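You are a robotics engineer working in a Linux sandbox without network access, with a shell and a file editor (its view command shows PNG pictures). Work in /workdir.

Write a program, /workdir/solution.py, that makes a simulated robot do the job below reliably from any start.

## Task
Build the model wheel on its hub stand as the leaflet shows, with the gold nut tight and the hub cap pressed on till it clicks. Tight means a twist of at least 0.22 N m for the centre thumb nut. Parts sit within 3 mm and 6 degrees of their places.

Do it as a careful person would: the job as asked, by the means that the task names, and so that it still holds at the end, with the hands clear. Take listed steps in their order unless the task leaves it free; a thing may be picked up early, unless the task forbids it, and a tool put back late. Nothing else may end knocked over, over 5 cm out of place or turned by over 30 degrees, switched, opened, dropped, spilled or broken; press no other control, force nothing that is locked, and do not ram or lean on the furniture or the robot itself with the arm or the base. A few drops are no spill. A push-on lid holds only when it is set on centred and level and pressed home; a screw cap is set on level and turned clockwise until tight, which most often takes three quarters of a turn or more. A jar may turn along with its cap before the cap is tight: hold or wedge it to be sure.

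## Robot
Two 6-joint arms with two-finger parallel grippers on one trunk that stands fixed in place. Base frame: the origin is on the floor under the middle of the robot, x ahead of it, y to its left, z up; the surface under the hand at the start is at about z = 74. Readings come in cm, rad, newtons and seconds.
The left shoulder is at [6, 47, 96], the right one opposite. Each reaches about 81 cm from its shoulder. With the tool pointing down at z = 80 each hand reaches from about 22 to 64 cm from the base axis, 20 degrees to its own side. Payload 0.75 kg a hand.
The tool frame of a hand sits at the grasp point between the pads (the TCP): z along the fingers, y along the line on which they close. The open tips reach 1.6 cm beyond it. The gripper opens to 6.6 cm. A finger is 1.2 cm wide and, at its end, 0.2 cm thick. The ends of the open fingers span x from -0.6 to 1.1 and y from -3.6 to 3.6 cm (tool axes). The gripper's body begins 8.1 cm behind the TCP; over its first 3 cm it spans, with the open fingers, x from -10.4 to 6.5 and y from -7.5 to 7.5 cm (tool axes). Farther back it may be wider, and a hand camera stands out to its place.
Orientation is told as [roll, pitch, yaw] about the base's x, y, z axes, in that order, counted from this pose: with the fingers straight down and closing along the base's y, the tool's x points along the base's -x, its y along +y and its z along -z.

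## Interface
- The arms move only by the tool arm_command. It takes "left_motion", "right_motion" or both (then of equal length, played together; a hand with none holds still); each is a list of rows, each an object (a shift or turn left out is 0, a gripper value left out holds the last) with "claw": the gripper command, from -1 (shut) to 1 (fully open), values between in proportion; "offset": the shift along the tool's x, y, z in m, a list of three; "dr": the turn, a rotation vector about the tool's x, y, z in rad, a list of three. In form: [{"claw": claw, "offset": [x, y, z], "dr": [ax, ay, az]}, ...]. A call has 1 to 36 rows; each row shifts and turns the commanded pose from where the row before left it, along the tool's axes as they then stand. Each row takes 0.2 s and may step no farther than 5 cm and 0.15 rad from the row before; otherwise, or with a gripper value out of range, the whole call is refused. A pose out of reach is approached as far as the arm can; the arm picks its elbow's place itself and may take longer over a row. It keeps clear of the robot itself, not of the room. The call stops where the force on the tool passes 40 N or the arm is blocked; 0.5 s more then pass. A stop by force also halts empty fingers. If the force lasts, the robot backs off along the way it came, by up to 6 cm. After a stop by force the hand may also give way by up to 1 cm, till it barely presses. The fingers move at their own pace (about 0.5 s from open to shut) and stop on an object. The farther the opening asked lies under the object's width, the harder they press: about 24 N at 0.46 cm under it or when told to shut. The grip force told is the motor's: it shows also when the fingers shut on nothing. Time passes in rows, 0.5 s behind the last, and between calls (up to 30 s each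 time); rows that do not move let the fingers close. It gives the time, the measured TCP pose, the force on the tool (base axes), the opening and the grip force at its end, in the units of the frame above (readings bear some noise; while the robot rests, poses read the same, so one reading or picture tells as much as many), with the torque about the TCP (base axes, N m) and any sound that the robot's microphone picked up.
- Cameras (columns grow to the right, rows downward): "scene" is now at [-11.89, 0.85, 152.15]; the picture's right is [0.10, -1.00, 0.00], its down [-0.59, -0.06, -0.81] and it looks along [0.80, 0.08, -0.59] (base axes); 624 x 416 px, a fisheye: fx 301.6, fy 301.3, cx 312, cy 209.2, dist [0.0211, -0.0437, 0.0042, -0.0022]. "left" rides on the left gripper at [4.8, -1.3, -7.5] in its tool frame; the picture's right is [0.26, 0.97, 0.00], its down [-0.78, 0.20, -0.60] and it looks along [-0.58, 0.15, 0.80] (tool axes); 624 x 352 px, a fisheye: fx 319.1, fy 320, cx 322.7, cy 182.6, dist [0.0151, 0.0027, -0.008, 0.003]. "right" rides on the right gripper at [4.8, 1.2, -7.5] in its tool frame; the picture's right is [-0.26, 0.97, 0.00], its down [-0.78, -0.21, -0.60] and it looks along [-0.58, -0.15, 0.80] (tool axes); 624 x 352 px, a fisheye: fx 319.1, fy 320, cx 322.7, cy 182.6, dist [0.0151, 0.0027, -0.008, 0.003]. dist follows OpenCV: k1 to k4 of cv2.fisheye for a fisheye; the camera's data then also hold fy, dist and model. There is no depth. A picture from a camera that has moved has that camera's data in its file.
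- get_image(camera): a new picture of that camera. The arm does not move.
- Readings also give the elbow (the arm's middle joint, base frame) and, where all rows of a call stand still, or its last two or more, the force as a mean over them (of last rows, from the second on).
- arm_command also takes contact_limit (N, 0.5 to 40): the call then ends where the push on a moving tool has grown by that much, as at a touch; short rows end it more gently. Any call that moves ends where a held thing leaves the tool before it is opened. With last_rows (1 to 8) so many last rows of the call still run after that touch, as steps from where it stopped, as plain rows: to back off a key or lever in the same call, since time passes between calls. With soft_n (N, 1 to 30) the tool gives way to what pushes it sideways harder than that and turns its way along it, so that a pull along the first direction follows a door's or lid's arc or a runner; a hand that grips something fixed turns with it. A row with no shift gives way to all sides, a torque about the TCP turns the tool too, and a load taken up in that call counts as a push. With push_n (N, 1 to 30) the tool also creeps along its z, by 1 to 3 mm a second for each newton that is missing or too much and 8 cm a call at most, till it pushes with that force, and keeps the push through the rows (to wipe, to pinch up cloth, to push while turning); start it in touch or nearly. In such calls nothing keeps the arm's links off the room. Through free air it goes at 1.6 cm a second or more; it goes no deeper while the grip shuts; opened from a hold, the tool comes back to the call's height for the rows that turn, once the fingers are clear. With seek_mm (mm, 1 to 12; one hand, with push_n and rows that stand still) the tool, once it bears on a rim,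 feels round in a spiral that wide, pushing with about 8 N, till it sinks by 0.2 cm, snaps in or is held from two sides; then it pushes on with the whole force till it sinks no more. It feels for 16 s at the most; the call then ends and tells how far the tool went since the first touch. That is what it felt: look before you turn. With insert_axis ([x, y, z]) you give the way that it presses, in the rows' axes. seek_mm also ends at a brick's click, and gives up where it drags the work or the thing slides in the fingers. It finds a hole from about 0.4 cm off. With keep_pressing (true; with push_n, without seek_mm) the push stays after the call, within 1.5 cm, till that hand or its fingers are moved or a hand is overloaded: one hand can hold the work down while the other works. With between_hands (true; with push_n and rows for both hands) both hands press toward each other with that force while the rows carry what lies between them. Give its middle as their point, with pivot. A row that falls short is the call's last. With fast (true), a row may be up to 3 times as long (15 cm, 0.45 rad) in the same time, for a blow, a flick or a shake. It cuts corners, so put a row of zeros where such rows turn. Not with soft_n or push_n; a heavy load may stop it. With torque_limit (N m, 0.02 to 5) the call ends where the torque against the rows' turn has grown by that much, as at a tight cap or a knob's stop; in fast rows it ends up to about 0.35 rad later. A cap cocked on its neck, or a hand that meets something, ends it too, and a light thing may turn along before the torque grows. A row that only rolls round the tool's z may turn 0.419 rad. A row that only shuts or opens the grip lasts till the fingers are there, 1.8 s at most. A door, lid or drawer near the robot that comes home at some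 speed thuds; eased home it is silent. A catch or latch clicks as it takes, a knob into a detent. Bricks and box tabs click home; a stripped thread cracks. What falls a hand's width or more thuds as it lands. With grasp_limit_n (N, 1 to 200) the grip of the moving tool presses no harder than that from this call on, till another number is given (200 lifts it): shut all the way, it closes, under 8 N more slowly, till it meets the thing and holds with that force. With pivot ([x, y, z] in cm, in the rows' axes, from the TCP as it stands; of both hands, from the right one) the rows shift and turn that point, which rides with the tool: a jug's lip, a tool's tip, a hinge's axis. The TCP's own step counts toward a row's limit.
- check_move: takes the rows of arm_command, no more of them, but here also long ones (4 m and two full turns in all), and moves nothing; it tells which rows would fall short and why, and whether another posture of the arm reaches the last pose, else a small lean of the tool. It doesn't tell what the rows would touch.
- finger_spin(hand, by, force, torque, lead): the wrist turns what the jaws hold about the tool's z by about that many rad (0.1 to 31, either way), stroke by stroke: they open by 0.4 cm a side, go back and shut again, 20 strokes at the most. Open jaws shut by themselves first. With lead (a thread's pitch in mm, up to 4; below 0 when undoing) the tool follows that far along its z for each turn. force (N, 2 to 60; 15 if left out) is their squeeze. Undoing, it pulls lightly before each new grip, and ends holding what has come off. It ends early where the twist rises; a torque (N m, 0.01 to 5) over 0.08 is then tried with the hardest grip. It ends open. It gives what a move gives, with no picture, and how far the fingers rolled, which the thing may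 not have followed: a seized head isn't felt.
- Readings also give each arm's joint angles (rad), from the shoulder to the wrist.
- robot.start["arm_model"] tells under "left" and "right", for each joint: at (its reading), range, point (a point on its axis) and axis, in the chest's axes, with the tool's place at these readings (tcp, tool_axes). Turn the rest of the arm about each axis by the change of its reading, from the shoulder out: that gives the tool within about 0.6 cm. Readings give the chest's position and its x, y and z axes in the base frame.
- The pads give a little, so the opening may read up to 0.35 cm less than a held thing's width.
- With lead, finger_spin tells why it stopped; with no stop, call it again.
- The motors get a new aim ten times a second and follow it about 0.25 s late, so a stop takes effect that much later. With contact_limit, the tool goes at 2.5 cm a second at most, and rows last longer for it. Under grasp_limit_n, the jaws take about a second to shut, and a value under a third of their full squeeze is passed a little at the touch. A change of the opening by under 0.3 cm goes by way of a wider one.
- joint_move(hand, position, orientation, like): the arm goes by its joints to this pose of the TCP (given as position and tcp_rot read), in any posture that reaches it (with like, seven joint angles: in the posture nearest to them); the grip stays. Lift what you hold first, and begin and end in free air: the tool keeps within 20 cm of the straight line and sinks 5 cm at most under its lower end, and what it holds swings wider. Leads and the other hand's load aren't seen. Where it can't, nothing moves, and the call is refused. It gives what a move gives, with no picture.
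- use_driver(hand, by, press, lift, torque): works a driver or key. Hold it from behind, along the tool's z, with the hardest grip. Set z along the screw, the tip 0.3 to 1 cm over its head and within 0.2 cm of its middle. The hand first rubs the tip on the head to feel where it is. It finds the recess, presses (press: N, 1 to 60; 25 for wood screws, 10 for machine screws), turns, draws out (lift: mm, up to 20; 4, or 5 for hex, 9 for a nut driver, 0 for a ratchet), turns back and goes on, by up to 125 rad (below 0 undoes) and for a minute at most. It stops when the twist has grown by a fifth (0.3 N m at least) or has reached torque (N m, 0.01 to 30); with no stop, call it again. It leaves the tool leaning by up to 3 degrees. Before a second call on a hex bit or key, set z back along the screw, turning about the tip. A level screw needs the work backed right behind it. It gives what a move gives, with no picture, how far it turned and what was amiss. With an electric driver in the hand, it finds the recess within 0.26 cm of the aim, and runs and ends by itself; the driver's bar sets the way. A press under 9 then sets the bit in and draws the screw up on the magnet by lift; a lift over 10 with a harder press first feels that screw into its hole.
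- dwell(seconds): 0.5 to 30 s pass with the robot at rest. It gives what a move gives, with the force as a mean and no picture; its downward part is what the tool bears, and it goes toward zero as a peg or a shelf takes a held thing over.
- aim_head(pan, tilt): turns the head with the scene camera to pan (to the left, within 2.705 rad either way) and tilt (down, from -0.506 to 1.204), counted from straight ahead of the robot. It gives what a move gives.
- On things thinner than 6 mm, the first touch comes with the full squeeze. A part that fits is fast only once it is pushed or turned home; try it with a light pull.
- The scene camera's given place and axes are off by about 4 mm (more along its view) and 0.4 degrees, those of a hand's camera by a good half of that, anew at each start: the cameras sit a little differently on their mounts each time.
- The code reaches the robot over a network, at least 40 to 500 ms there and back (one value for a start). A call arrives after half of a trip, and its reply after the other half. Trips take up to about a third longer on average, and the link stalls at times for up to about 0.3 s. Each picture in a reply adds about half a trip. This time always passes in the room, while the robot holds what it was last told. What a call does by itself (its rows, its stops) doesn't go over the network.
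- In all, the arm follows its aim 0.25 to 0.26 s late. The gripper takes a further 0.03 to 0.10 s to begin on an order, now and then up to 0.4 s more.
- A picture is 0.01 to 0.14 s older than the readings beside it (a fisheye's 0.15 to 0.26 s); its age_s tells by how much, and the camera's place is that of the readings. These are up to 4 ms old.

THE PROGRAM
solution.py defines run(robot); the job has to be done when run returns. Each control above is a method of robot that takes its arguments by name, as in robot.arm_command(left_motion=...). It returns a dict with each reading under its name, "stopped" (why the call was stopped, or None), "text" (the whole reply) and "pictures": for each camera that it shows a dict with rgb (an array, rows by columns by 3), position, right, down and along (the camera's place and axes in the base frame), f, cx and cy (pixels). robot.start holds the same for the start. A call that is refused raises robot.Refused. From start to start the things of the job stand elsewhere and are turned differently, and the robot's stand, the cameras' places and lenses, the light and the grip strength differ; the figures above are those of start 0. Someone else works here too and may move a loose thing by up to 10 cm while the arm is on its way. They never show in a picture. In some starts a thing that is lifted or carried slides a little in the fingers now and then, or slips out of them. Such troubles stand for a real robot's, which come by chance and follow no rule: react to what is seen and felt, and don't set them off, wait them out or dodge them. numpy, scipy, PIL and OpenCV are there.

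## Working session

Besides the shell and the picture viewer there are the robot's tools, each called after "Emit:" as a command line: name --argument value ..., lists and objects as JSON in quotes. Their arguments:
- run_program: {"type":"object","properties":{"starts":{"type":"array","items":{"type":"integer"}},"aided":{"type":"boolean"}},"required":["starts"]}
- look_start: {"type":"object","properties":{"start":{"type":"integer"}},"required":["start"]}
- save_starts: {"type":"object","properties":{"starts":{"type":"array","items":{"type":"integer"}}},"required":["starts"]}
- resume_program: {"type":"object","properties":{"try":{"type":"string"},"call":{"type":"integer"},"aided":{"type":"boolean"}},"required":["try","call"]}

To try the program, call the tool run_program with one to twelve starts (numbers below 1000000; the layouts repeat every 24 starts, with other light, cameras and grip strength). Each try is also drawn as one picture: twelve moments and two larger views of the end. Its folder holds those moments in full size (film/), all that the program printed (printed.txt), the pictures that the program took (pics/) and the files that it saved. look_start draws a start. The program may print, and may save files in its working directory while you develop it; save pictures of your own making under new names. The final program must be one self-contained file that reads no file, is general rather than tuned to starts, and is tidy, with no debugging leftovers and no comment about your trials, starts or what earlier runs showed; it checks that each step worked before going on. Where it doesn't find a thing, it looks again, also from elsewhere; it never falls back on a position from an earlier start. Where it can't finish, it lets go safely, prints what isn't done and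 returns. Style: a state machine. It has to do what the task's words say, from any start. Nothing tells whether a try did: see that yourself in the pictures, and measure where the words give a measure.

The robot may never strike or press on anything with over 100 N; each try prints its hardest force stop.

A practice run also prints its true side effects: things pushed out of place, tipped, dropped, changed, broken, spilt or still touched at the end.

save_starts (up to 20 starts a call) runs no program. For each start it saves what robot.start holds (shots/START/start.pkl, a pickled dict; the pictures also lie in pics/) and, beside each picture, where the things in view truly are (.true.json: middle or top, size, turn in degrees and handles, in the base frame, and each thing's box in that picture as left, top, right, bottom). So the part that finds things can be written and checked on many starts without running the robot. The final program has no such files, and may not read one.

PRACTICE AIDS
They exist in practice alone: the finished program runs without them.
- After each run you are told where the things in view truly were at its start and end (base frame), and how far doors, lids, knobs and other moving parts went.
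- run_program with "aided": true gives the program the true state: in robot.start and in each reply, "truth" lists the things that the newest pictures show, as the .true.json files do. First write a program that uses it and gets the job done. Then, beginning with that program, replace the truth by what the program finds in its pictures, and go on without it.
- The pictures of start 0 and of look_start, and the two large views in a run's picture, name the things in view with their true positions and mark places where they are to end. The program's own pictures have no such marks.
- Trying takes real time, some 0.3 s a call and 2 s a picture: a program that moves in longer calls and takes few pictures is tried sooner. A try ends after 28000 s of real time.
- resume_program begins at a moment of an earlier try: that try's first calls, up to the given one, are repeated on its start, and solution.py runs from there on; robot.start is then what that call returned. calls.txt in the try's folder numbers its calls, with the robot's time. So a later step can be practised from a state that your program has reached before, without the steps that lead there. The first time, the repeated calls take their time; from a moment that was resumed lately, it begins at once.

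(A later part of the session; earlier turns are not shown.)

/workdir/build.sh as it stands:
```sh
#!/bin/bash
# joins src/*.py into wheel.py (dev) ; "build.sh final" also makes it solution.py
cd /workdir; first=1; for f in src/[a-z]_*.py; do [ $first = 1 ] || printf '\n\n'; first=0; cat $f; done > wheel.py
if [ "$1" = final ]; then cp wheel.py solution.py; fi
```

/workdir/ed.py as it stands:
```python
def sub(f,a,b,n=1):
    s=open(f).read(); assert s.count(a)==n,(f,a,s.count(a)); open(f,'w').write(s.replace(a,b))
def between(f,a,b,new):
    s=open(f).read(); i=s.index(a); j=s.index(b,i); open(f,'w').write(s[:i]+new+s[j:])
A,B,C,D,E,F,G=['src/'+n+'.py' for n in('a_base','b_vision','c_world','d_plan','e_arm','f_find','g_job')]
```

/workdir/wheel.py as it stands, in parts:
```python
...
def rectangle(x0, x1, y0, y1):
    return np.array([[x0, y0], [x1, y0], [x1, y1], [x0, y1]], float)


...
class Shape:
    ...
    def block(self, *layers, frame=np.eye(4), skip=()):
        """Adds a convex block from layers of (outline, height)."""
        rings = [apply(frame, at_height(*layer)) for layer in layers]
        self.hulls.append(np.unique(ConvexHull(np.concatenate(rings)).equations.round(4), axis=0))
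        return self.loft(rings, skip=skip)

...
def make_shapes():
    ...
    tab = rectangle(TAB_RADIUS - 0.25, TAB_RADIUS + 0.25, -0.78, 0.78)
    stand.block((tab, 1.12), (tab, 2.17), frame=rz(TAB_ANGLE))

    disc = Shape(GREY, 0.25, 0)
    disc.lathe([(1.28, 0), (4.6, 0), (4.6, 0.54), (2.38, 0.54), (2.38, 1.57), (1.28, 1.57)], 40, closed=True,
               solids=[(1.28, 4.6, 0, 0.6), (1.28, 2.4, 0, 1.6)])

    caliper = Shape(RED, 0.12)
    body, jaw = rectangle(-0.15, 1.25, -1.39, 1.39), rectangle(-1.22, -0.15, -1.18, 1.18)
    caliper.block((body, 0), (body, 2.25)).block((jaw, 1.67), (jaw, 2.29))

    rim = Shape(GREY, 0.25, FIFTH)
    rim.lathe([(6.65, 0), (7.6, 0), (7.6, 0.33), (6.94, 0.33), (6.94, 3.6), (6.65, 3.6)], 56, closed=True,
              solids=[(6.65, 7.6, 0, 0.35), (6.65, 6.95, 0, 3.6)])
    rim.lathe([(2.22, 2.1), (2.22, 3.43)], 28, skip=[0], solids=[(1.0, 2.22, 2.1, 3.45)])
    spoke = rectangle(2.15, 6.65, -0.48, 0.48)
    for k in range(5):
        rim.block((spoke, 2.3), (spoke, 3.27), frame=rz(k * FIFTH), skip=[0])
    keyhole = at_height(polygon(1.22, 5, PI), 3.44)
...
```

```bash
cd /workdir; cat src/f_find.py
```

```text
# -------------------------------------------------------------------------------------------- finding

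CELL = 0.25
CHART = np.stack(np.meshgrid(np.arange(10, 100, CELL), np.arange(-70, 70, CELL), indexing="ij"), -1)
# The circles (radius, height) by which the large parts are found; the others are found by their tone.
CIRCLES = dict(stand=((7.5, 1.12), (2.23, 2.13)), tyre=((7.15, 3.4), (9.0, 3.0)),
               rim=((6.8, 3.6), (2.22, 3.43), (7.6, 0.33)), disc=((4.6, 0.54), (2.38, 1.57), (1.28, 1.57)))
SMALL = {RED: ["caliper"], GOLD: ["nut"], BLUE: ["insert", "cap"], GREY: ["spacer"]}
TUMBLES = np.array([pose(R) for R in Rotation.random(2500, random_state=0).as_matrix()])

GOOD_MATCH, FAIR_MATCH = 0.65, 0.42

Sighting = namedtuple("Sighting", "score kind pose flat")


def chart(view, z):
    """The view's colours on a level plane, and which of them it really shows."""
    pixels = view.pixels(np.dstack([CHART, np.full(CHART.shape[:2], z)]))
    return view.colours(pixels), view.shows(pixels)


def correlate(field, reach, kernel):
    steps = CELL * np.arange(-int(reach / CELL), int(reach / CELL) + 1)
    weights = kernel(*np.meshgrid(steps, steps, indexing="ij"))
    return cv2.filter2D(field.astype(np.float32), -1, weights.astype(np.float32), borderType=cv2.BORDER_CONSTANT)


def find_patch(field, reach, inside, outside, allowed=True):
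    """The place and turn at which the field is highest over the inside of a pattern as against its outside."""
    best = -np.inf, None
    for yaw in np.radians(np.arange(-18, 19, 3)):
        def kernel(x, y):
            masks = [mask(x * np.cos(yaw) + y * np.sin(yaw), y * np.cos(yaw) - x * np.sin(yaw)) for mask in (inside, outside)]
            return masks[0] / masks[0].sum() - masks[1] / masks[1].sum()

        scores = np.where(allowed, correlate(field, reach, kernel), -np.inf)
        if scores.max() > best[0]:
            best = scores.max(), shift(*CHART.reshape(-1, 2)[scores.argmax()], TABLE_Z) @ rz(yaw)
    return best


def find_mat(view):
    def depth(x, y):
        return np.minimum(MAT_HALF[0] - abs(x), MAT_HALF[1] - abs(y))

    colours, shown = chart(view, MAT_Z)
    ahead = colours[shown & (depth(CHART[..., 0] - 48, CHART[..., 1]) > 0)]
    if len(ahead) < 1000:
        return None
    view.white = np.median(ahead[ahead[:, 1] >= np.median(ahead[:, 1] / (ahead[:, 0] + 1)) * ahead[:, 0]], 0)
    score, T = find_patch(view.likeness(colours, GREEN) * shown, 48, lambda x, y: abs(depth(x, y) - 2) < 2,
                          lambda x, y: abs(depth(x, y) + 2) < 2)
    return T if score > 0.35 else None


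def find_leaflet(world, view):
    """The middle of the line where the pale leaflet meets the table behind the mat."""
    colours, shown = chart(view, TABLE_Z)
    paleness = np.log((colours[..., 2] + 6) / (colours[..., 0] + 6))
    behind = apply(inverse(world.pose("mat")), np.dstack([CHART, np.zeros(shown.shape)]))[..., 0] - MAT_HALF[0]
    score, T = find_patch(paleness, 23, lambda x, y: (abs(x - 1.5) < 1.5) & (abs(y) < 21),
                          lambda x, y: (abs(x + 1.5) < 1.5) & (abs(y) < 21), shown & (abs(behind - 13) < 8))
    return T if score > 0.1 else None


def on_table(world, points):
    """Whether parts can lie at these points: near the mat, behind the table's front edge, before the leaflet."""
    fits = (world.over_mat(points) > -15) & (apply(inverse(world.pose("mat")), points)[..., 0] > -MAT_HALF[0] - 6.5)
    if world.leaflet is not None:
        fits &= apply(inverse(world.leaflet), points)[..., 0] < -0.5
    return fits


def landings(world, view, shape, T, without):
    """The poses on the ray through a posed shape's middle at which it rests on something."""
    middle = apply(T, shape.middle)
    ray = (middle - view.eye) / (middle - view.eye)[2]
    rises = np.arange(0, 10, 0.2) + TABLE_Z - 0.4 - apply(T, shape.corners)[:, 2].min()
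    poses = np.array([shift(*ray * rise) @ T for rise in rises])
    gap = gaps(world, poses, shape.probes, without, doubt=-0.3).min(1)
    touches = np.nonzero((gap[:-1] < -0.1) & (gap[1:] >= -0.1))[0]
    return [shift(*ray * -np.clip(gap[i + 1], -0.1, 0.2)) @ poses[i + 1] for i in touches[:2]]


def spot_large(world, view, kind):
    """Likely places of a large round part, the best first."""
    total = 0
    for radius, z in CIRCLES[kind]:
        colours, shown = chart(view, MAT_Z + z)
        dx, dy = [cv2.GaussianBlur(d, (0, 0), 0.8) for d in np.gradient(np.log(colours + 20), axis=(0, 1))]
        weight = shown / (np.sum(dx * dx + dy * dy, 2) + 0.05 ** 2)
        for field, wave in ((np.sum(dx * dx - dy * dy, 2), np.cos), (np.sum(2 * dx * dy, 2), np.sin)):
            def kernel(x, y):
                ring = np.exp(-0.5 * ((np.hypot(x, y) - radius) / 0.25) ** 2)
                return ring / ring.sum() * wave(2 * np.arctan2(y, x))

            total = total + correlate(field * weight, radius + 1, kernel) / len(CIRCLES[kind])
    peaks = (total >= maximum_filter(total, 13)) & (total > 0.12)
    points, scores = at_height(CHART[peaks], MAT_Z), total[peaks]
    free = on_table(world, points)
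    for name, body in world.bodies.items():
        if body.kind in CIRCLES:
            free &= norm((points - world.pose(name)[:3, 3])[:, :2]) > 0.7 * body.shape.radius
    found = []
    for i in np.argsort(-scores * free)[:min(4, free.sum())]:
        found.append(fit_large(world, [view], kind, shift(*points[i]), 0.5, []))
    return sorted(found, key=lambda sighting: -sighting.score)


def tone_field(world, view, tone, explained):
    """How well each pixel fits a tone, apart from the fingers and the things named."""
    mask = view.covered.copy()
    for name in explained:
        if world.bodies[name].shape.tone == tone:
            mask |= view.silhouette(world.bodies[name].shape, world.pose(name))
    return (view.likeness(view.image, tone) * (1 - cv2.dilate(mask, np.ones((3, 3), np.uint8)))).astype(np.float32)


def match_outlines(view, field, shape, point, turns, reach):
    """For each turn of the shape, how well its outline can cover a blob near the point, and its pose there."""
    frame, cell, half = shift(*point) @ aligning(UP, unit(view.eye - point)), shape.radius / 9, 14
    steps = cell * np.arange(-half - int(reach / cell), half + int(reach / cell) + 1)
    plane = apply(frame, np.stack(np.meshgrid(steps, steps, [0.0]), -1)[:, :, 0])
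    windows = np.lib.stride_tricks.sliding_window_view(sample(field, view.pixels(plane)), (2 * half + 1,) * 2)
    windows, centres = windows.reshape(-1, (2 * half + 1) ** 2), plane[half:-half, half:-half].reshape(-1, 3)
    masks = np.zeros((len(turns), 2 * half + 1, 2 * half + 1), np.uint8)
    for lump in shape.lumps:
        flat = apply(turns, lump - shape.middle) @ frame[:3, :2]
        for mask, corners in zip(masks, (16 * (0.96 * flat / cell + half)).astype(np.int32)):
            cv2.fillConvexPoly(mask, cv2.convexHull(corners), 1, shift=4)
    borders = (maximum_filter(masks, (1, 11, 11)) - masks).reshape(len(turns), -1).astype(np.float32)
    masks = masks.reshape(len(turns), -1).astype(np.float32)
    scores = masks @ windows.T / (masks.sum(1, keepdims=True) + borders @ windows.T)
    poses = turns @ shift(*-shape.middle)
    poses[:, :3, 3] += centres[scores.argmax(1)]
    return scores.max(1), poses


def upright_turns(shape):
    return rz(np.arange(0, max(shape.period, 0.1), PI / 18))


def spot_small(world, view, tone):
    """Likely places of the small parts of one tone that the model doesn't have yet, the best first."""
    field = tone_field(world, view, tone, set(world.bodies) - {"mat"})
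    pixels = np.stack(np.meshgrid(*[np.arange(n) for n in view.size]), -1)
    field *= on_table(world, view.meets(pixels, MAT_Z))
    scale = view.focal[0] / (view.eye[2] - MAT_Z)
    found = []
    for _ in range(14):
        smooth = cv2.GaussianBlur(field, (0, 0), 0.45 * scale)
        pixel = pixels.reshape(-1, 2)[smooth.argmax()]
        if smooth.max() < 0.25:
            break
        options = []
        for kind in SMALL[tone]:
            shape = SHAPES[kind]
            level, leaning = upright_turns(shape), TUMBLES[TUMBLES[:, 2, 2] > 0.7][:360 if shape.period > PI else 30]
            scores, poses = match_outlines(view, field, shape, view.meets(pixel, MAT_Z + 0.5), np.r_[level, leaning], shape.radius)
            scores[len(level):] -= 0.07
            options += [Sighting(scores.max(), kind, T, False) for T in landings(world, view, shape, poses[scores.argmax()], [])[:1]]
        if options:
            found.append(max(options, key=lambda sighting: sighting.score))
            field *= 1 - cv2.dilate(view.silhouette(SHAPES[found[-1].kind], found[-1].pose), np.ones((3, 3), np.uint8))
        cv2.circle(field, pixel.tolist(), int(0.6 * scale) + 1, 0, -1)
    return sorted([s for s in found if s.score > 0.25], key=lambda sighting: -sighting.score)


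def unlikeliness(world, shape, T, without):
    """A penalty for a pose at which a thing would float, stick in something, fall over or be upside down."""
    points = np.r_[shape.corners, shape.probes]
    gap = gaps(world, T[None], points, without, doubt=0)[0]
    feet = apply(T, points[gap < max(gap.min(), 0) + 0.3])[:, :2].astype(np.float32)
    overhang = -cv2.pointPolygonTest(cv2.convexHull(feet), apply(T, shape.middle)[:2].tolist(), True)
    misfit = max(gap.min() - 0.3, -2 * (gap.min() + 0.25))
    return 0.1 * (np.clip(overhang - 0.3, 0, 1) + np.clip(misfit, 0, 1.5) + 0.5 * (T[2, 2] < 0.5))


def refine(world, views, kind, T, sigma, without, flat=False):
    """Fits a part to the edges in all the views, each of which may be a little off."""
    shape, count, others = SHAPES[kind], len(views), world.solids(["mat", *without])
    about_middle = adjoint(shift(*shape.middle)) * sigma
    slop = np.kron(np.diag([1.0] * count + [0.0]), np.diag(sigmas(0.012, 0.17) ** 2))
    fit = Fit([T] * (count + 1), np.kron(np.ones((count + 1, count + 1)), about_middle @ about_middle.T) + slop)

    def marks():
        return {k: m for k, view in enumerate(views) for m in [Marks(view, shape, fit.posed(k), others)] if len(m) >= FEWEST_MARKS}

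    for step in (fit.capture, fit.finish):
        found = marks()
        if found:
            step(found)
    scores = [m.scan(3).agreement() if kind in CIRCLES else m.scan(3).likelihood(fit.posed(k)) for k, m in marks().items()]
    T = fit.posed(count)
    return Sighting(np.mean(scores or [0.0]) - unlikeliness(world, shape, T, without), kind, T, flat)


def tab_brightness(view, T, yaws):
    """For each turn of a stand, how much brighter than its surroundings the top of the caliper's tab looks."""
    grid = np.stack(np.meshgrid([-0.55, -0.1, 0.1, 0.55], np.arange(-1.2, 1.3, 0.15)), -1).reshape(-1, 2)
    inside = np.all(abs(grid) < [0.25, 0.78], 1)
    pixels = view.pixels(apply(T @ rz(yaws + TAB_ANGLE), at_height(grid + [TAB_RADIUS, 0], 2.17)))
    brightness = np.log(view.colours(pixels).sum(-1) + 30)
    return (brightness[:, inside].mean(1) - brightness[:, ~inside].mean(1)) * view.shows(pixels).all(1)


def fit_large(world, views, kind, T, doubt, without):
    """Fits a large part about a rough place: first its circles, then its turn, then its lean."""
    shape, others = SHAPES[kind], world.solids(["mat", *without])
    T = shift(*T[:2, 3], MAT_Z if world.over_mat(T[:3, 3]) > -shape.radius / 2 else TABLE_Z)
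    level = sigmas([0.003, 0.003, 0.0], [doubt, doubt, 0.02])
    best = refine(world, views, kind, T, level, without, True)
    if kind == "stand":
        yaws = np.arange(0, 2 * PI, 0.01)
        scores = sum(tab_brightness(view, refine(world, [view], kind, best.pose, level, without).pose, yaws) for view in views)
        return refine(world, views, kind, best.pose @ rz(yaws[scores.argmax()]), level / 3, without, True)
    if shape.period:
        def turn_score(turned):
            marks = [Marks(view, shape, turned, others) for view in views]
            return sum(np.sum((m.scan(5).match(np.zeros(len(m)), 3.0)[1] - 0.3)[abs(m.gain[:, 2]) > 0.15 * norm(m.gain[:, 3:])])
                       for m in marks if len(m))

        turns = sorted(best.pose @ rz(np.arange(0, shape.period, PI / 45)), key=turn_score)[-3:]
        options = [refine(world, views, kind, T, sigmas([0.003, 0.003, 0.04], [0.15, 0.15, 0.02]), without, True) for T in turns]
        best = max(options, key=lambda sighting: turn_score(sighting.pose))
    leaning = refine(world, views, kind, best.pose, sigmas([0.6 / shape.radius] * 2 + [0.02], [doubt, doubt, 0.5]), without)
    return leaning if leaning.score > best.score + 0.06 else best


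def plain(world, sighting):
    """Whether a sighting leaves no doubt: a good match of a part that lies flat, away from the mat's edge."""
    shape = SHAPES[sighting.kind]
    return sighting.flat and sighting.score > GOOD_MATCH and abs(world.over_mat(sighting.pose[:3, 3])) > min(shape.radius, 3)


def fit_small(world, views, name):
    """Tries the small parts of a thing's tone near its place, lying flat and, if that fits poorly, in every way."""
    view, body, point, without = views[-1], world.bodies[name], world.middle(name), [name]
    kinds = SMALL[body.shape.tone]
    explained = [other for other in world.bodies if world.bodies[other].sure and other not in ("mat", name)]
    field = tone_field(world, view, body.shape.tone, explained)
    found = [Sighting(0.0, kinds[0], shift(*point), False)]

    def attempt(kind, turns, count, sigma, flat, reach=2.0):
        shape = SHAPES[kind]
        scores, poses = match_outlines(view, field, shape, point, turns, reach)
        for _ in range(count):
            i = scores.argmax()
            if scores[i] < 0.2:
                break
            for T in landings(world, view, shape, poses[i], without):
                found.append(refine(world, views, kind, T, sigma, without, flat))
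            alike = angle_between(poses[:, :3, 2], poses[i, :3, 2]) < 0.35
            if shape.period > PI:
                alike &= angle_between(poses[:, :3, 0], poses[i, :3, 0]) < 0.45
            scores[alike] = 0

    def best():
        return max(found, key=lambda sighting: sighting.score + 0.04 * sighting.flat)

    for kind in kinds:
        attempt(kind, upright_turns(SHAPES[kind]), 4, sigmas([0.003, 0.003, 0.15], [0.3, 0.3, 0.02]), True)
    if "cap" in kinds:
        attempt("cap", rx(np.array([PI])), 1, sigmas(0.1, 0.3), False)
    if not plain(world, best()):
        found.append(refine(world, views, body.kind, world.pose(name), sigmas(0.1, 0.3), without))
        for kind in kinds:
            irregular = SHAPES[kind].period > PI
            turns = TUMBLES if irregular else TUMBLES[:250]
            leaning, toppled = turns[:, 2, 2] > 0.65, turns[:, 2, 2] > (0 if kind in ("spacer", "nut") else -1)
            attempt(kind, turns[leaning], 6 if irregular else 3, sigmas(0.15, 0.3), False)
            attempt(kind, turns[toppled & ~leaning], 8 if irregular else 4, sigmas(0.15, 0.3), False, 4.0)
        _, kind, T, _ = best()
        overturned = T @ shift(z=2 * SHAPES[kind].lumps[0][:, 2].mean()) @ rx(PI)
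        for start in [T] if kind in ("spacer", "nut") else [T, overturned]:
            found.append(refine(world, views, kind, start, sigmas(0.1, 0.2), without))
    return best()


def recognise(world, views, name):
    """Works out from close views what lies where a thing is believed to be, and how it lies."""
    body = world.bodies[name]
    for view in views:
        view.pose = world.camera_frame(view)[0]
    if body.kind in CIRCLES:
        return fit_large(world, views, body.kind, world.pose(name), 0.6, [name])
    return fit_small(world, views, name)
```

```bash
cd /workdir; sed -n 1,330p src/g_job.py
```

```text
# ------------------------------------------------------------------------------------------------ job

STEPS = ("disc", "caliper", "rim", "tyre", "spacer", "nut") + 5 * ("insert",) + ("cap",)
NEEDED = Counter(STEPS + ("stand",))
PARKING = {hand: shift(33, SHOULDER[hand][1], 108) @ FINGERS_DOWN for hand in HANDS}
HEAD_AIMS = ((0.0, 0.9), (0.05, 1.0))
SWEEP = np.array([(x, y, 1.2) for x in (-12, 13) for y in (0, -21, 21, -42, 42)])
NUDGES = np.r_[np.zeros((2, 2)), polygon(0.13, 4)[[0, 2, 1, 3]]]
# How a part can swing in the fingers, and how an insert can perch with one edge on the rim instead of in it.
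SWINGS = ry(np.radians([14, -14, 26, -26, 38, -38, 52, -52]))
PERCHES = [turned_about(edge, turn, np.eye(4)) for edge, turn in (
    ((1.4, 0, 0), ry(0.26)), ((1.4, 0, 0), ry(0.5)), ((-1.45, 0, 0), ry(-0.26)), ((-1.45, 0, 0), ry(-0.5)),
    ((0, -3, 0), rx(0.16)), ((0, 3, 0), rx(-0.16)))]
THREAD_LEAD, NUT_OPENING = 0.2, 4.7
# In N m: the twist asked for, the room left for errors in one reading of it, and the twist aimed at.
TIGHT, TWIST_MARGIN, TIGHTENING = 0.22, 0.14, 0.44
MOST_SETBACKS, MOST_STROKES = 9, 70
STAND_SLID = Doubt("stand", sigmas([0.001, 0.001, 0.08], [0.9, 0.9, 0.01]), content=0.55, fewest=60)


class Job:
    """The state machine: each state is a method that does one thing, checks it and returns the next state."""

    def __init__(self, robot):
        self.robot, self.world = robot, World(robot.start)
        self.arms = {hand: Arm(robot, self.world, hand) for hand in HANDS}
        self.arm = self.name = self.planner = self.stroke = None
        self.plan = NO_PLAN
        self.built, self.misleading, self.twists, self.cleared = [], [], [], set()
        self.setbacks, self.failures = Counter(), Counter()
        self.searches = self.reviews = self.strokes = self.sighted = self.tries = 0
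        self.last_place = np.zeros(3)
        self.held_width = 0.0
        self.snug = self.shaken = self.quitting = False

    def run(self):
        state = self.search
        while state:
            state = self.advance(state)

    def advance(self, state):
        try:
            return state()
        except (Trouble, self.robot.Refused) as trouble:
            print(f"{state.__name__}: {trouble}")
            self.setbacks[len(self.built)] += 1
            self.failures[self.name] += 1
            if self.arm:
                self.world.mishaps[self.arm.hand].append(self.arm.goal)
            excess = self.setbacks[len(self.built)] - MOST_SETBACKS
            self.quitting |= excess >= 0
            return self.recover if excess < 3 else self.finish

    # Helpers

    @property
    def body(self):
        return self.world.bodies[self.name]

    @property
    def seat(self):
        return SEATS[self.body.kind]

    def remaining(self):
        return list((Counter(STEPS) - Counter(self.world.bodies[name].kind for name in self.built)).elements())

    def loose(self):
        return [name for name, body in self.world.bodies.items() if body.kind in SEATS and name not in self.built]

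    def open_turns(self):
        """The turns about the axle at which a seat is still free for the part."""
        taken = [self.misfit(name)[0] for name in self.built if self.world.bodies[name].kind == self.body.kind]
        return [turn for turn in self.seat.turns if not any(np.allclose(rz(turn) @ self.seat.place, T) for T in taken)]

    def misfit(self, name):
        """A part's nearest seat, and the part's shift and angle from it."""
        body = self.world.bodies[name]
        seat = SEATS[body.kind]
        T = inverse(self.world.pose(seat.base)) @ self.world.pose(name)
        yaw = np.arctan2(T[1, 0] - T[0, 1], T[0, 0] + T[1, 1])
        target = rz(yaw if seat.turns is ANY_TURN else min(seat.turns, key=lambda turn: abs(wrap(turn - yaw)))) @ seat.place
        return target, T[:3, 3] - target[:3, 3], norm(twist_of(inverse(target) @ T)[:3])

    @property
    def height(self):
        """How far the part is over its seat."""
        return self.misfit(self.name)[1][2]

    def tight(self):
        """Whether the nut has borne enough twist: once with the whole margin, or several times with a share of it."""
        return any(twist > TIGHT + TWIST_MARGIN / times for times, twist in enumerate(sorted(self.twists, reverse=True), 1))

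    def seated(self):
        """Whether the part is home; the nut has to be tight and the cap to have clicked."""
        _, offset, angle = self.misfit(self.name)
        if self.body.kind in ("nut", "cap"):
            return self.engaged() and (self.tight() if self.body.kind == "nut" else self.world.latched)
        return norm(offset[:2]) < 0.3 and abs(offset[2]) < 0.27 and angle < 0.09

    def engaged(self):
        """Whether the part is at least on its way down to its seat."""
        _, offset, angle = self.misfit(self.name)
        return norm(offset[:2]) < 0.7 and -0.5 < offset[2] < self.seat.entry + 0.7 and angle < 0.35

    def park(self, arm):
        if norm(twist_of(inverse(PARKING[arm.hand]) @ arm.tool)) > 4:
            arm.travel(PARKING[arm.hand], MAX_OPENING)

    def use(self, hand):
        if self.arm not in (None, self.arms[hand]):
            self.park(self.arm)
        self.arm = self.arms[hand]
        return self.arm

    def picture(self, camera):
        return self.world.view(camera, self.robot.get_image(camera=camera)["pictures"][camera])

    def look(self, *doubt):
        """Corrects the model by the working hand's camera; the part may have shifted as the doubt says, if given."""
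        view = self.picture(self.arm.hand)
        self.world.track_doubting(view, ([STAND_SLID] if self.built else []) + ([Doubt(self.name, *doubt)] if doubt else []))
        return view

    def jostle(self, amount=1.0):
        """Allows for the stand's sliding under a touch."""
        self.world.loosen("stand", amount * sigmas([0.0, 0.0, 0.005], [0.03, 0.03, 0.0]))

    def go_and_face(self, point, distance, earlier=(), without=()):
        """Brings a hand's camera to face a point: the better hand, or the same one again for another view."""
        hands = [self.arm.hand] if earlier else HANDS
        options = {hand: viewpoint(self.world, hand, point, distance, [view.eye for view in earlier], without) for hand in hands}
        hand = min(hands, key=lambda h: options[h][1] + 0.02 * norm(point - SHOULDER[h]) - 0.5 * (self.arms[h] is self.arm))
        if not np.isfinite(options[hand][1]):
            raise Trouble("no camera can be brought to the place")
        self.use(hand).travel(options[hand][0], MAX_OPENING)

    def face_part(self, earlier):
        self.go_and_face(self.world.middle(self.name), 17 + self.body.shape.radius, earlier, [self.name])

    def face_wheel(self, earlier):
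        self.go_and_face(apply(self.world.pose("stand"), 5 * UP), 24, earlier, self.built + ["stand"])

    def add_missing(self, view):
        """Takes the likeliest sightings of things that the model lacks into it, as unsure things."""
        world = self.world
        for kinds in [[kind] for kind in CIRCLES] + list(SMALL.values()):
            lacking = NEEDED - Counter(body.kind for body in world.bodies.values())
            count, large = sum(lacking[kind] for kind in kinds), kinds[0] in CIRCLES
            if not count:
                continue
            found = spot_large(world, view, kinds[0]) if large else spot_small(world, view, SHAPES[kinds[0]].tone)
            found = [s._replace(score=s.score - 0.25 * sum(kind in kinds and norm(s.pose[:3, 3] - place) < 3
                                                           for kind, place in self.misleading)) for s in found]
            for sighting in sorted(found, key=lambda s: -s.score)[:count]:
                if sighting.score > (FAIR_MATCH if large else 0.25):
                    self.sighted += 1
                    name = sighting.kind if large else f"{sighting.kind} {self.sighted}"
                    level = sigmas([0.003, 0.003, 0.05], [0.3, 0.3, 0.02])
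                    world.put(name, sighting.kind, sighting.pose, level if name == "stand" else sigmas(0.03 if large else 0.15, 0.35), "mat")

    def forget_part(self):
        self.last_place = self.world.middle(self.name)
        del self.world.bodies[self.name]

    def holding(self):
        return self.arm.opening > self.held_width - min(0.6 * self.held_width, 1.2)

    def check_load(self):
        """Makes sure that the part is still in the fingers, and sees how it sits there now."""
        if not self.holding():
            raise Trouble(f"the {self.body.kind} has left the fingers")
        pad = inverse(self.body.local) @ shift(*PAD)
        self.world.loosen(self.name, sigmas([0.004, 0.012, 0.006], [0.025, 0.01, 0.025]), pad)
        self.look(sigmas([0.04, 0.2, 0.06], [0.35, 0.04, 0.35]), pad, SWINGS)

    def carrying_to(self, T):
        return T @ inverse(self.body.local)

    def over_seat(self, height, nudge=(0, 0)):
        return self.carrying_to(self.world.pose(self.seat.base) @ shift(*nudge, height) @ self.plan.target)

    def target_reachable(self):
        tool = self.over_seat(self.seat.rest) if self.plan.final else self.carrying_to(self.plan.target)
        return np.isfinite(reaching(self.world, self.arm.hand, tool[None])[1]
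                           + crowding(self.world, tool[None], self.arm.opening, [self.name], 0.25))[0]

    def offset(self):
        return apply(inverse(self.world.pose(self.seat.base)), self.world.pose(self.name)[:3, 3]) - self.plan.target[:3, 3]

    def lifted(self):
        """The tool's pose straight above, where what it holds is off the ground or off the stand."""
        near = norm((self.world.pose(self.name) - self.world.pose("stand"))[:2, 3]) < 7.5
        rise = clear_height(self.body.kind) - self.height if near else 0
        return shift(z=max(rise, 2.0)) @ self.arm.tool

    def let_go(self, parent):
        self.world.attach(self.name, parent)
        self.arm.grip(self.plan.width + 0.7)
        self.arm.line(self.arm.tool @ shift(z=-HOVER))

    def put_on_seat(self, height, sigma):
        T = self.world.pose(self.seat.base) @ shift(z=height) @ self.misfit(self.name)[0]
        self.world.put(self.name, self.body.kind, T, sigma, self.seat.base).sure = True

    def lowered(self):
        return self.offset()[2] < self.seat.rest + 0.45

    def at_nut(self, turn, rise=0.0):
        """The tool's pose on the nut at a turn about the axle."""
        return self.world.pose("stand") @ self.seat.place @ shift(z=max(self.height, 0) + rise) @ rz(turn) @ self.stroke.grasp

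    def first_flats(self):
        """The turn nearest to the stroke's beginning at which the fingers face two flats of the nut."""
        T = self.body.local
        return self.stroke.first - (self.stroke.first - np.arctan2(T[1, 0], T[0, 0]) - PI / 12) % (PI / 6)

    def hand_turn(self):
        """The turn about the axle at which the hand stands in its stroke."""
        T, middle = inverse(self.world.pose("stand")) @ self.arm.tool @ inverse(self.stroke.grasp), (self.stroke.first + self.stroke.last) / 2
        return middle + wrap(np.arctan2(T[1, 0], T[0, 0]) - middle)

    def about_axle(self, angle, rise=0.0):
        stand = self.world.pose("stand")
        return stand @ shift(z=rise) @ rz(angle) @ inverse(stand)

    def swing(self, tools, **options):
        arm = self.arm
        arm.follow(arm.paced(np.array([arm.joints] + [self.world.readings_for(arm.hand, T) for T in tools]), 20), **options)

    def leave_nut(self, start):
        """Opens the fingers on the nut, and notes how far it has gone since the hand stood at the turn start."""
        turn = self.hand_turn()
        height = max(self.height - THREAD_LEAD * (start - turn) / (2 * PI), 0)
        self.world.put(self.name, "nut", self.world.pose("stand") @ self.seat.place @ shift(z=height) @ rz(turn + PI / 12),
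                       sigmas([0.004, 0.004, 0.04], [0.02, 0.02, 0.08]), "stand").sure = True
        self.jostle()
        self.arm.grip(NUT_OPENING)

    # States

    def search(self):
        """Looks for what is missing: over the whole table with the head, then part by part with the hands."""
        world = self.world
        round_, turn = divmod(self.searches, len(HEAD_AIMS) + len(SWEEP))
        self.searches += 1
        if round_ > 1:
            print(f"the {self.remaining()[0] if 'stand' in world.bodies else 'stand'} wasn't found")
            return self.finish
        if turn < len(HEAD_AIMS) or "mat" not in world.bodies:
            for arm in sorted(self.arms.values(), key=lambda arm: arm is not self.arm):
                self.park(arm)
            pan, tilt = HEAD_AIMS[turn % len(HEAD_AIMS)]
            self.robot.aim_head(pan=pan + (0.4 * np.sin(turn) if turn >= len(HEAD_AIMS) else 0), tilt=tilt)
            view = self.picture("scene")
            if "mat" not in world.bodies:
                T = find_mat(view)
                if T is None:
                    return self.search
                world.put("mat", "mat", T, sigmas([0.001, 0.001, 0.03], [1, 1, 0.02])).sure = True
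            world.track(view)
            world.balance(view)
            if world.leaflet is None:
                world.leaflet = find_leaflet(world, view)
        else:
            points = apply(world.pose("mat"), SWEEP)
            self.go_and_face(points[np.argsort(norm(points - self.last_place))[turn - len(HEAD_AIMS)]], 28)
            view = self.look()
        self.add_missing(view)
        return self.choose

    def choose(self):
        """Decides which part to deal with next."""
        bodies = self.world.bodies
        if self.quitting:
            return self.finish
        if "stand" not in bodies:
            return self.search
        if not bodies["stand"].sure:
            self.name = "stand"
            return self.inspect
        if self.shaken:
            return self.survey
        if not self.remaining():
            return self.review if self.reviews < 2 else self.finish
        kind = self.remaining()[0]
        if kind == "rim" and len(self.loose()) < len(self.remaining()) and self.searches < len(HEAD_AIMS) + len(SWEEP):
            return self.search
        for self.name in self.loose() if kind in ("rim", "tyre") else ():
            near = norm((self.world.pose(self.name) - self.world.pose("stand"))[:2, 3]) < 21
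            if near and self.body.kind not in CIRCLES and (self.name, kind) not in self.cleared:
                return self.make_way if self.body.sure else self.inspect
        names = [name for name in self.loose() if bodies[name].kind == kind]
        names = names or [name for name in self.loose() if not bodies[name].sure and {kind, bodies[name].kind} == set(SMALL[BLUE])]
        if not names:
            return self.search
        self.name = min(names, key=lambda name: (bodies[name].parent == "mat", self.failures[name] // 2, not bodies[name].sure))
        return self.prepare if self.body.sure else self.inspect

    def survey(self):
        """Looks at the whole wheel, which tightening or a caught part may have turned."""
        world, self.shaken = self.world, False
        world.loosen("stand", sigmas([0.0, 0.0, 0.04], [0.15, 0.15, 0.0]))
        if "rim" in self.built:
            world.loosen("rim", sigmas([0.0, 0.0, 0.025], 0.0))
        self.face_wheel([])
        self.look()
        return self.choose

    def inspect(self):
        """Looks closely at a thing, from several sides if need be, until it is clear how it lies."""
        world, views, sightings = self.world, [], []
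        for enough in (GOOD_MATCH, GOOD_MATCH, FAIR_MATCH):
            self.face_part(views)
            views.append(self.look(sigmas(0.08, 0.5)) if views else self.look())
            sightings.append(recognise(world, views[-2:], self.name))
            sighting = max(sightings[1:] or sightings, key=lambda s: s.score)
            if sighting.score > enough and (len(views) > 1 or plain(world, sighting) and sighting.kind not in ("stand", "cap")):
                turn = 0.012 if sighting.kind == "stand" else 0.04
                sigma = sigmas([0.003, 0.003, turn], [0.25, 0.25, 0.02]) if sighting.flat else sigmas(0.04, 0.2)
                world.put(self.name, sighting.kind, sighting.pose, sigma, self.body.parent).sure = True
                world.track(views[-1], self.name)
                return self.choose
            if len(views) > 1 and max(s.score for s in sightings) < 0.25:
                break
        self.misleading.append((self.body.kind, world.pose(self.name)[:3, 3]))
        kind = self.body.kind
        self.forget_part()
        print(f"inspect: no {kind} at the place where it was believed to be")
        return self.search
```

```bash
cd /workdir; sed -n 331,660p src/g_job.py
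```

```text
    def make_way(self):
        """Moves a part aside if the finished wheel would shut it in."""
        later = self.world.copy()
        for kind in set(self.remaining()) & {"rim", "tyre"}:
            later.put(kind, kind, later.pose("stand") @ SEATS[kind].place, np.zeros(6)).sure = True
        self.cleared.add((self.name, self.remaining()[0]))
        self.planner = Planner(later, self.name, self.seat.turns)
        if self.planner.best().cost < 5:
            return self.choose
        self.planner.world = self.world
        self.plan = self.planner.aside()
        return self.pick if np.isfinite(self.plan.cost) else self.choose

    def prepare(self):
        """Plans the way of the part to its seat."""
        world, kind = self.world, self.body.kind
        if self.seated():
            return self.accept if self.failures[self.name] else self.verify
        if self.engaged() and self.height < self.seat.entry - 0.4 and kind in ("tyre", "nut", "cap"):
            return self.screw if kind == "nut" else self.tamp
        for leeway in (0.0, 0.15):
            self.planner = Planner(world, self.name, self.open_turns(), leeway)
            self.plan = self.planner.best()
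            if np.isfinite(self.plan.cost):
                return self.pick
            for name in self.loose():
                if not world.bodies[name].sure and norm(world.middle(name) - world.middle(self.name)) < 7 + world.bodies[name].shape.radius:
                    self.name = name
                    return self.inspect
        self.body.sure = False
        raise Trouble(f"no way to take the {kind}")

    def pick(self):
        """Looks once more from just above the part, takes it and checks the grip."""
        world, plan = self.world, self.plan
        arm = self.use(plan.hand)

        def tool(back=0.0):
            return skewed(world.pose(self.name) @ plan.grasp, plan.skew) @ shift(z=-back)

        roomy = gaps(world, tool(HOVER)[None], OPEN_HAND).min() > 0.6
        arm.travel(tool(HOVER), MAX_OPENING if roomy else plan.opening)
        self.look(sigmas(0.08, 0.5))
        if (self.body.seen < FAIR_MATCH / min(1 + self.failures[self.name], 2.5)
                or np.isinf(crowding(world, tool()[None], plan.opening, (), self.planner.leeway + 0.2))):
            self.body.sure = False
            raise Trouble(f"the {self.body.kind} doesn't lie as it did")
        arm.line(tool(1.5), opening=plan.opening)
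        for back in (0.6, 0.0, 0.0):
            arm.line(tool(back), 3)
            miss = apply(inverse(tool()) @ arm.tool, PAD) - PAD
            if norm(miss) < 0.17 or miss[2] < -back - 0.6:
                break
        if miss[2] < -0.45 or norm(miss) > 0.7:
            self.body.sure = False
            raise Trouble(f"the fingers met something over the {self.body.kind}")
        arm.grip(0)
        self.held_width = arm.opening
        if abs(arm.opening - plan.width + 0.1) > 0.36:
            self.body.sure = False
            raise Trouble(f"the grip on the {self.body.kind} is {arm.opening:.1f} cm wide")
        pinch = inverse(arm.tool) @ tool()
        middle = apply(pinch, PAD)
        centred = shift(y=-middle[1]) @ turned_about(middle, aligning(pinch[:3, 1], [0, 1, 0]), pinch)
        world.put(self.name, self.body.kind, arm.tool @ centred @ inverse(plan.grasp), np.zeros(6), plan.hand).sure = True
        world.loosen(self.name, sigmas([0.02, 0.03, 0.03], [0.08, 0.05, 0.08]) * (1 + 3 * norm(plan.skew)), plan.grasp @ shift(*PAD))
        self.tries = 0
        if plan.final and self.engaged():
            self.plan = plan._replace(target=self.misfit(self.name)[0])
            return self.fit
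        return self.carry

    def carry(self):
        """Takes the part to just over its target, and changes the target if the part has slid too far for it."""
        leave = self.lifted()
        self.world.latched &= self.body.kind != "cap"
        for _ in range(3):
            plan = self.plan if self.target_reachable() else self.planner.as_held(self.plan, self.plan.final)
            if not np.isfinite(plan.cost):
                break
            self.plan = plan
            above = self.over_seat(clear_height(self.body.kind)) if plan.final else self.carrying_to(shift(z=1.5) @ plan.target)
            self.arm.travel(above, leave=leave)
            self.check_load()
            if self.target_reachable():
                return self.fit if plan.final else self.set_down
            leave = None
        raise Trouble(f"the {self.body.kind} sits badly in the fingers")

    def set_down(self):
        arm = self.arm
        arm.line(self.carrying_to(shift(z=0.5) @ self.plan.target))
        arm.line(self.carrying_to(shift(z=-0.15) @ self.plan.target), 3, touching=True)
        arm.relax()
        self.let_go("mat")
        shape = self.body.shape
        upright = shift(*self.world.middle(self.name)[:2], MAT_Z) @ aligning(self.plan.target[:3, 2], UP) @ pose(self.plan.target[:3, :3])
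        self.world.put(self.name, self.body.kind, upright @ shift(*-shape.middle[:2]), sigmas(0.03 if shape.radius > 4 else 0.15, 0.35), "mat")
        return self.choose

    def fit(self):
        """Lowers the part onto its seat. Where it catches, it feels for the way in or is tried a little to one side."""
        arm, seat, kind = self.arm, self.seat, self.body.kind
        if self.tries == len(NUDGES):
            self.shaken = True
            raise Trouble(f"the {kind} doesn't go home")
        nudge, bottom = NUDGES[self.tries], seat.rest - (0.0 if kind == "tyre" else 0.4)
        self.tries += 1
        if self.offset()[2] < seat.entry + 0.6:
            arm.line(shift(z=seat.entry + 1.0 - self.offset()[2]) @ arm.tool)
        arm.line(self.over_seat(seat.entry + 0.7, nudge), 4)
        self.check_load()
        for height in seat.entry + np.array([0.45, 0.35, 0.25]):
            arm.line(self.over_seat(height, nudge), 3)
            if norm(self.offset()[:2] - nudge) < 0.05:
                break
        while height > bottom and self.offset()[2] < height + 0.45:
            height = max(height - 0.9, bottom)
            arm.line(self.over_seat(height, nudge), 2.5, touching=True)
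        seeking = self.tries > seat.patience and not self.lowered()
        if seeking:
            arm.push(8, 3, seek_mm=3)
        self.jostle(3 if seeking else 1)
        self.check_load()
        if self.lowered():
            return self.press if kind == "cap" else self.release
        return self.fit if self.target_reachable() else self.carry

    def screw(self):
        """Brings the hand that can best turn the nut over it; a snug nut needs only a short stroke."""
        self.stroke = best_stroke(self.world, 1.3 if self.snug else 4.5)
        if np.isinf(self.stroke.cost):
            raise Trouble("no way to turn the nut")
        self.use(self.stroke.hand).travel(self.at_nut(self.first_flats()) @ shift(z=-2.0), NUT_OPENING)
        return self.take_nut

    def take_nut(self):
        """Takes the nut by two flats at the beginning of a stroke."""
        arm = self.arm
        self.strokes += 1
        self.look(sigmas([0.02, 0.02, 0.15], [0.03, 0.03, 0.3]))
        if self.strokes > MOST_STROKES or not self.engaged() or self.body.seen < 0.25 and self.body.shown > 30:
            self.body.sure = False
            raise Trouble("the nut doesn't go down its thread")
        goal = self.at_nut(self.first_flats())
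        for _ in range(4):
            if norm(apply(goal, PAD) - apply(arm.tool, PAD)) > 0.15 or angle_between(goal[:3, 1], arm.tool[:3, 1]) > 0.05:
                arm.line(goal, 4)
        arm.grip(0)
        self.held_width = arm.opening
        if abs(arm.opening - 3.35) > 0.3:
            raise Trouble(f"the grip on the nut is {arm.opening:.1f} cm wide")
        return self.tighten if self.snug else self.turn_nut

    def turn_nut(self):
        """Turns the nut by one stroke, or until it resists, and takes the open hand back."""
        arm, start = self.arm, self.hand_turn()
        try:
            self.swing([self.about_axle(angle, THREAD_LEAD * angle / (2 * PI) - 0.15) @ arm.tool
                        for angle in np.linspace(0, self.stroke.last - start, 30)], touching=True, torque_limit=0.15)
        except Stopped:
            if not any(word in str(arm.reply["stopped"]) for word in ("torque", "held thing")):
                raise
            self.snug = self.height < 0.55
        arm.relax()
        self.leave_nut(start)
        if self.snug:
            arm.line(arm.tool @ shift(z=-2.0))
            return self.screw
        turns = np.linspace(self.hand_turn(), self.first_flats(), 30)
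        self.swing([self.at_nut(turn, 0.35 * ease(k / 5)) for k, turn in enumerate(turns)])
        return self.take_nut

    def tighten(self):
        """Builds up the twist in small steps, reading it after each, until it is enough or the fingers slide round."""
        arm, start, twist = self.arm, self.hand_turn(), 0.0
        for _ in range(16):
            arm.strain_toward(self.about_axle(-0.055) @ arm.tool)
            twist = max(twist, arm.resistance())
            if twist > TIGHTENING or arm.opening > self.held_width + 0.05 or self.hand_turn() < self.stroke.last:
                break
        self.leave_nut(start)
        self.snug, self.shaken = twist > 0.12, True
        arm.line(arm.tool @ shift(z=-HOVER))
        self.look(sigmas([0.02, 0.02, 0.15], [0.03, 0.03, 0.3]))
        if self.height > 0.45 and twist > TIGHT:
            self.snug = False
            raise Trouble("the nut binds before it is down")
        self.twists.append(twist)
        return self.accept if self.tight() else self.screw

    def press(self):
        """Presses the held cap on, ever harder, until it clicks."""
        for force in (9, 13, 19, 26):
            if not self.world.latched:
                self.arm.push(force, 8)
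                self.jostle(force / 5)
        return self.release

    def tamp(self):
        """Presses a part that stands proud home with the shut fingertips, at its highest place."""
        world, kind = self.world, self.body.kind
        rim = apply(world.pose(self.name), at_height(polygon(8.1, 24), 3.4) if kind == "tyre" else [[0, 0, 1.57]])
        spot = rim[rim[:, 2].argmax()]
        turns = (rz(ANY_TURN)[:, None] @ ry(np.radians(np.arange(-45, 46, 7.5)))).reshape(-1, 4, 4)
        tools = shift(*spot) @ turns @ FINGERS_DOWN @ shift(*-FINGERTIP)
        costs = {hand: judged(effort(world, hand, tools) + 4 * (1 + tools[:, 2, 2]), 40,
                              lambda i, _: crowding(world, shift(z=0.4) @ tools[i], 0, [self.name])) for hand in HANDS}
        hand = min(HANDS, key=lambda h: costs[h].min())
        if np.isinf(costs[hand].min()):
            raise Trouble(f"no way to press on the {kind}")
        arm, grip = self.use(hand), inverse(world.pose(self.name)) @ tools[costs[hand].argmin()]
        arm.travel(world.pose(self.name) @ grip @ shift(z=-HOVER), MAX_OPENING)
        self.look()
        arm.line(shift(z=1.0) @ world.pose(self.name) @ grip, opening=0)
        arm.line(world.pose(self.name) @ grip, 3, touching=True)
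        for force in (12,) if kind == "tyre" else (12, 19, 28):
            if kind == "tyre" or not world.latched:
                arm.push(force, 12)
                self.jostle(force / 5)
        arm.line(shift(z=2.5) @ arm.tool)
        return self.verify

    def release(self):
        """Lets go of the part on its seat; a cap that has clicked is not eased first, which would pull at it."""
        kind = self.body.kind
        if kind != "cap":
            self.arm.relax()
        self.let_go(self.seat.base)
        self.jostle(max(1, 3 * self.tries - 3))
        if kind == "nut":
            self.put_on_seat(self.height, sigmas([0.01, 0.01, 0.05], [0.04, 0.04, 0.1]))
        return self.screw if kind == "nut" else self.verify

    def verify(self):
        """Sees whether the part sits on its seat now, adding up the evidence from up to three sides."""
        kind, views, findings, evidence = self.body.kind, [], [], 0.0
        play = 0.13 if kind in ("tyre", "insert", "caliper") else 0.05
        doubt = [sigmas([0.8 / (self.body.shape.radius + 4)] * 3, [0.25, 0.25, 0.7])]
        if kind == "insert":
            doubt = [sigmas(0.12, [0.3, 0.3, 0.2]), np.eye(4), PERCHES, 0.22]
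        for _ in range(3):
            self.put_on_seat(0.0, sigmas([0.008, 0.008, 0.03], [play, play, 0.05]))
            self.face_part(views)
            views.append(self.look(*doubt))
            merit = self.world.merit(views[-1], self.name)
            findings.append((merit, self.body.local))
            evidence += merit - self.seat.fair if self.seated() else -0.25
            if evidence > 0.1 and self.seated():
                return self.accept
        merit, self.body.local = max(findings, key=lambda finding: finding[0])
        self.body.sure, self.shaken = merit > FAIR_MATCH, True
        raise Trouble(f"the {kind} isn't home")

    def accept(self):
        self.world.attach(self.name, self.seat.base)
        self.built.append(self.name)
        self.searches = 0
        return self.choose

    def review(self):
        """Looks the finished wheel over from two sides, and takes up again what is no longer in its place."""
        world, views = self.world, []
        self.reviews += 1
        doubtful = {name for name in self.built if world.bodies[name].kind in ("tyre", "insert", "cap")}
        while doubtful and len(views) < 2:
            self.face_wheel(views)
            views.append(self.look())
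            doubtful = {name for name in doubtful if world.merit(views[-1], name) < SEATS[world.bodies[name].kind].fair + 0.1}
        for name in doubtful:
            self.built.remove(name)
            self.failures[name] = 0
        return self.choose if doubtful else self.finish

    def recover(self):
        """Gets the hand clear after a setback; a part that it still holds is put down to be taken afresh."""
        world, arm = self.world, self.arm
        if arm is None:
            return self.choose if "mat" in world.bodies else self.search
        if arm.load:
            arm.grip(0)
            if not self.holding():
                self.forget_part()
                self.searches = 0
            elif self.body.kind in ("nut", "cap") and self.engaged() and self.height < self.seat.rest + 0.45:
                return self.release
            else:
                plan = self.planner.as_held(self.plan, False)
                if not np.isfinite(plan.cost):
                    raise Trouble(f"no place to put the {self.body.kind} down")
                self.plan = plan
                return self.carry
        if gaps(world, arm.tool[None], hand_points(arm.opening)).min() < 1.5:
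            if arm.reply[arm.hand + "_finger_force"] > 5:
                arm.grip(arm.opening + 0.8)
            arm.line(shift(z=1.5) @ arm.tool @ shift(z=-2.5))
        return self.choose

    def finish(self):
        """Lets go of anything still held as low as it can, takes the hands away and reports."""
        for arm in sorted(self.arms.values(), key=lambda arm: arm is not self.arm):
            if arm.load:
                with suppress(Trouble, self.robot.Refused):
                    arm.push(3, 36)
                    self.let_go("mat")
            with suppress(Trouble, self.robot.Refused):
                self.park(arm)
        if self.remaining():
            print("Not done:", ", ".join(self.remaining()))
        else:
            print(f"The wheel is built; the nut was tightened with {max(self.twists):.2f} N m and the cap clicked.")


def run(robot):
    Job(robot).run()
```

```bash
cd /workdir; python - <<'E'
from ed import *
sub(A,'''    body, jaw = rectangle(-0.15, 1.25, -1.39, 1.39), rectangle(-1.22, -0.15, -1.18, 1.18)
    caliper.block((body, 0), (body, 2.25)).block((jaw, 1.67), (jaw, 2.29))
''','''    for x0, x1, y, z0, z1 in ((-0.15, 1.25, 1.41, 0, 2.4), (-1.24, -0.03, 1.2, 1.65, 2.38)):
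        outline, top = [rectangle(x0 + inset, x1 - inset, inset - y, y - inset) for inset in (0, 0.13)]
        caliper.block((outline, z0), (outline, z1 - 0.12), (top, z1))
''')
E
./build.sh; cat z4.py | head -50; time python dry.py 0 10 2>&1 | tail -30
```

```text
from dv import *
run=sys.argv[1]; L=load(run); N=pickle.load(open(f'runs/{run}/notes.pkl','rb')); a,b=int(sys.argv[2]),int(sys.argv[3])
for i,c,P,white,_,tool,op,B in N:
    if not a<=i<=b: continue
    tr={KIND.get(t['name']):t for t in L[i][2].get('truth') or [] if 'centre' in t}; s='%d %s'%(i,c[0])
    for k in('stand','rim'):
        if k in B and k in tr:
            T=B[k][1]; s+=' | %s true %s yaw %.1f tilt %.1f dyaw %.1f err %s seen %.2f/%d'%(k,np.array(tr[k]['centre']),tr[k]['yaw'],tr[k]['tilt'],np.degrees(wrap(np.arctan2(T[1,0],T[0,0])-np.radians(tr[k]['yaw']),SHAPES[k].period)),apply(T,SHAPES[k].middle)-tr[k]['centre'],B[k][2],B[k][3])
    print(s)
0 The wheel is built; the nut was tightened with 0.45 N m and the cap clicked.
   t 711 cpu 18 set-downs 0 []
10 The wheel is built; the nut was tightened with 0.45 N m and the cap clicked.
   t 738 cpu 17 set-downs 1 []
real	0m35.125s
user	0m34.743s
sys	0m0.340s
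```

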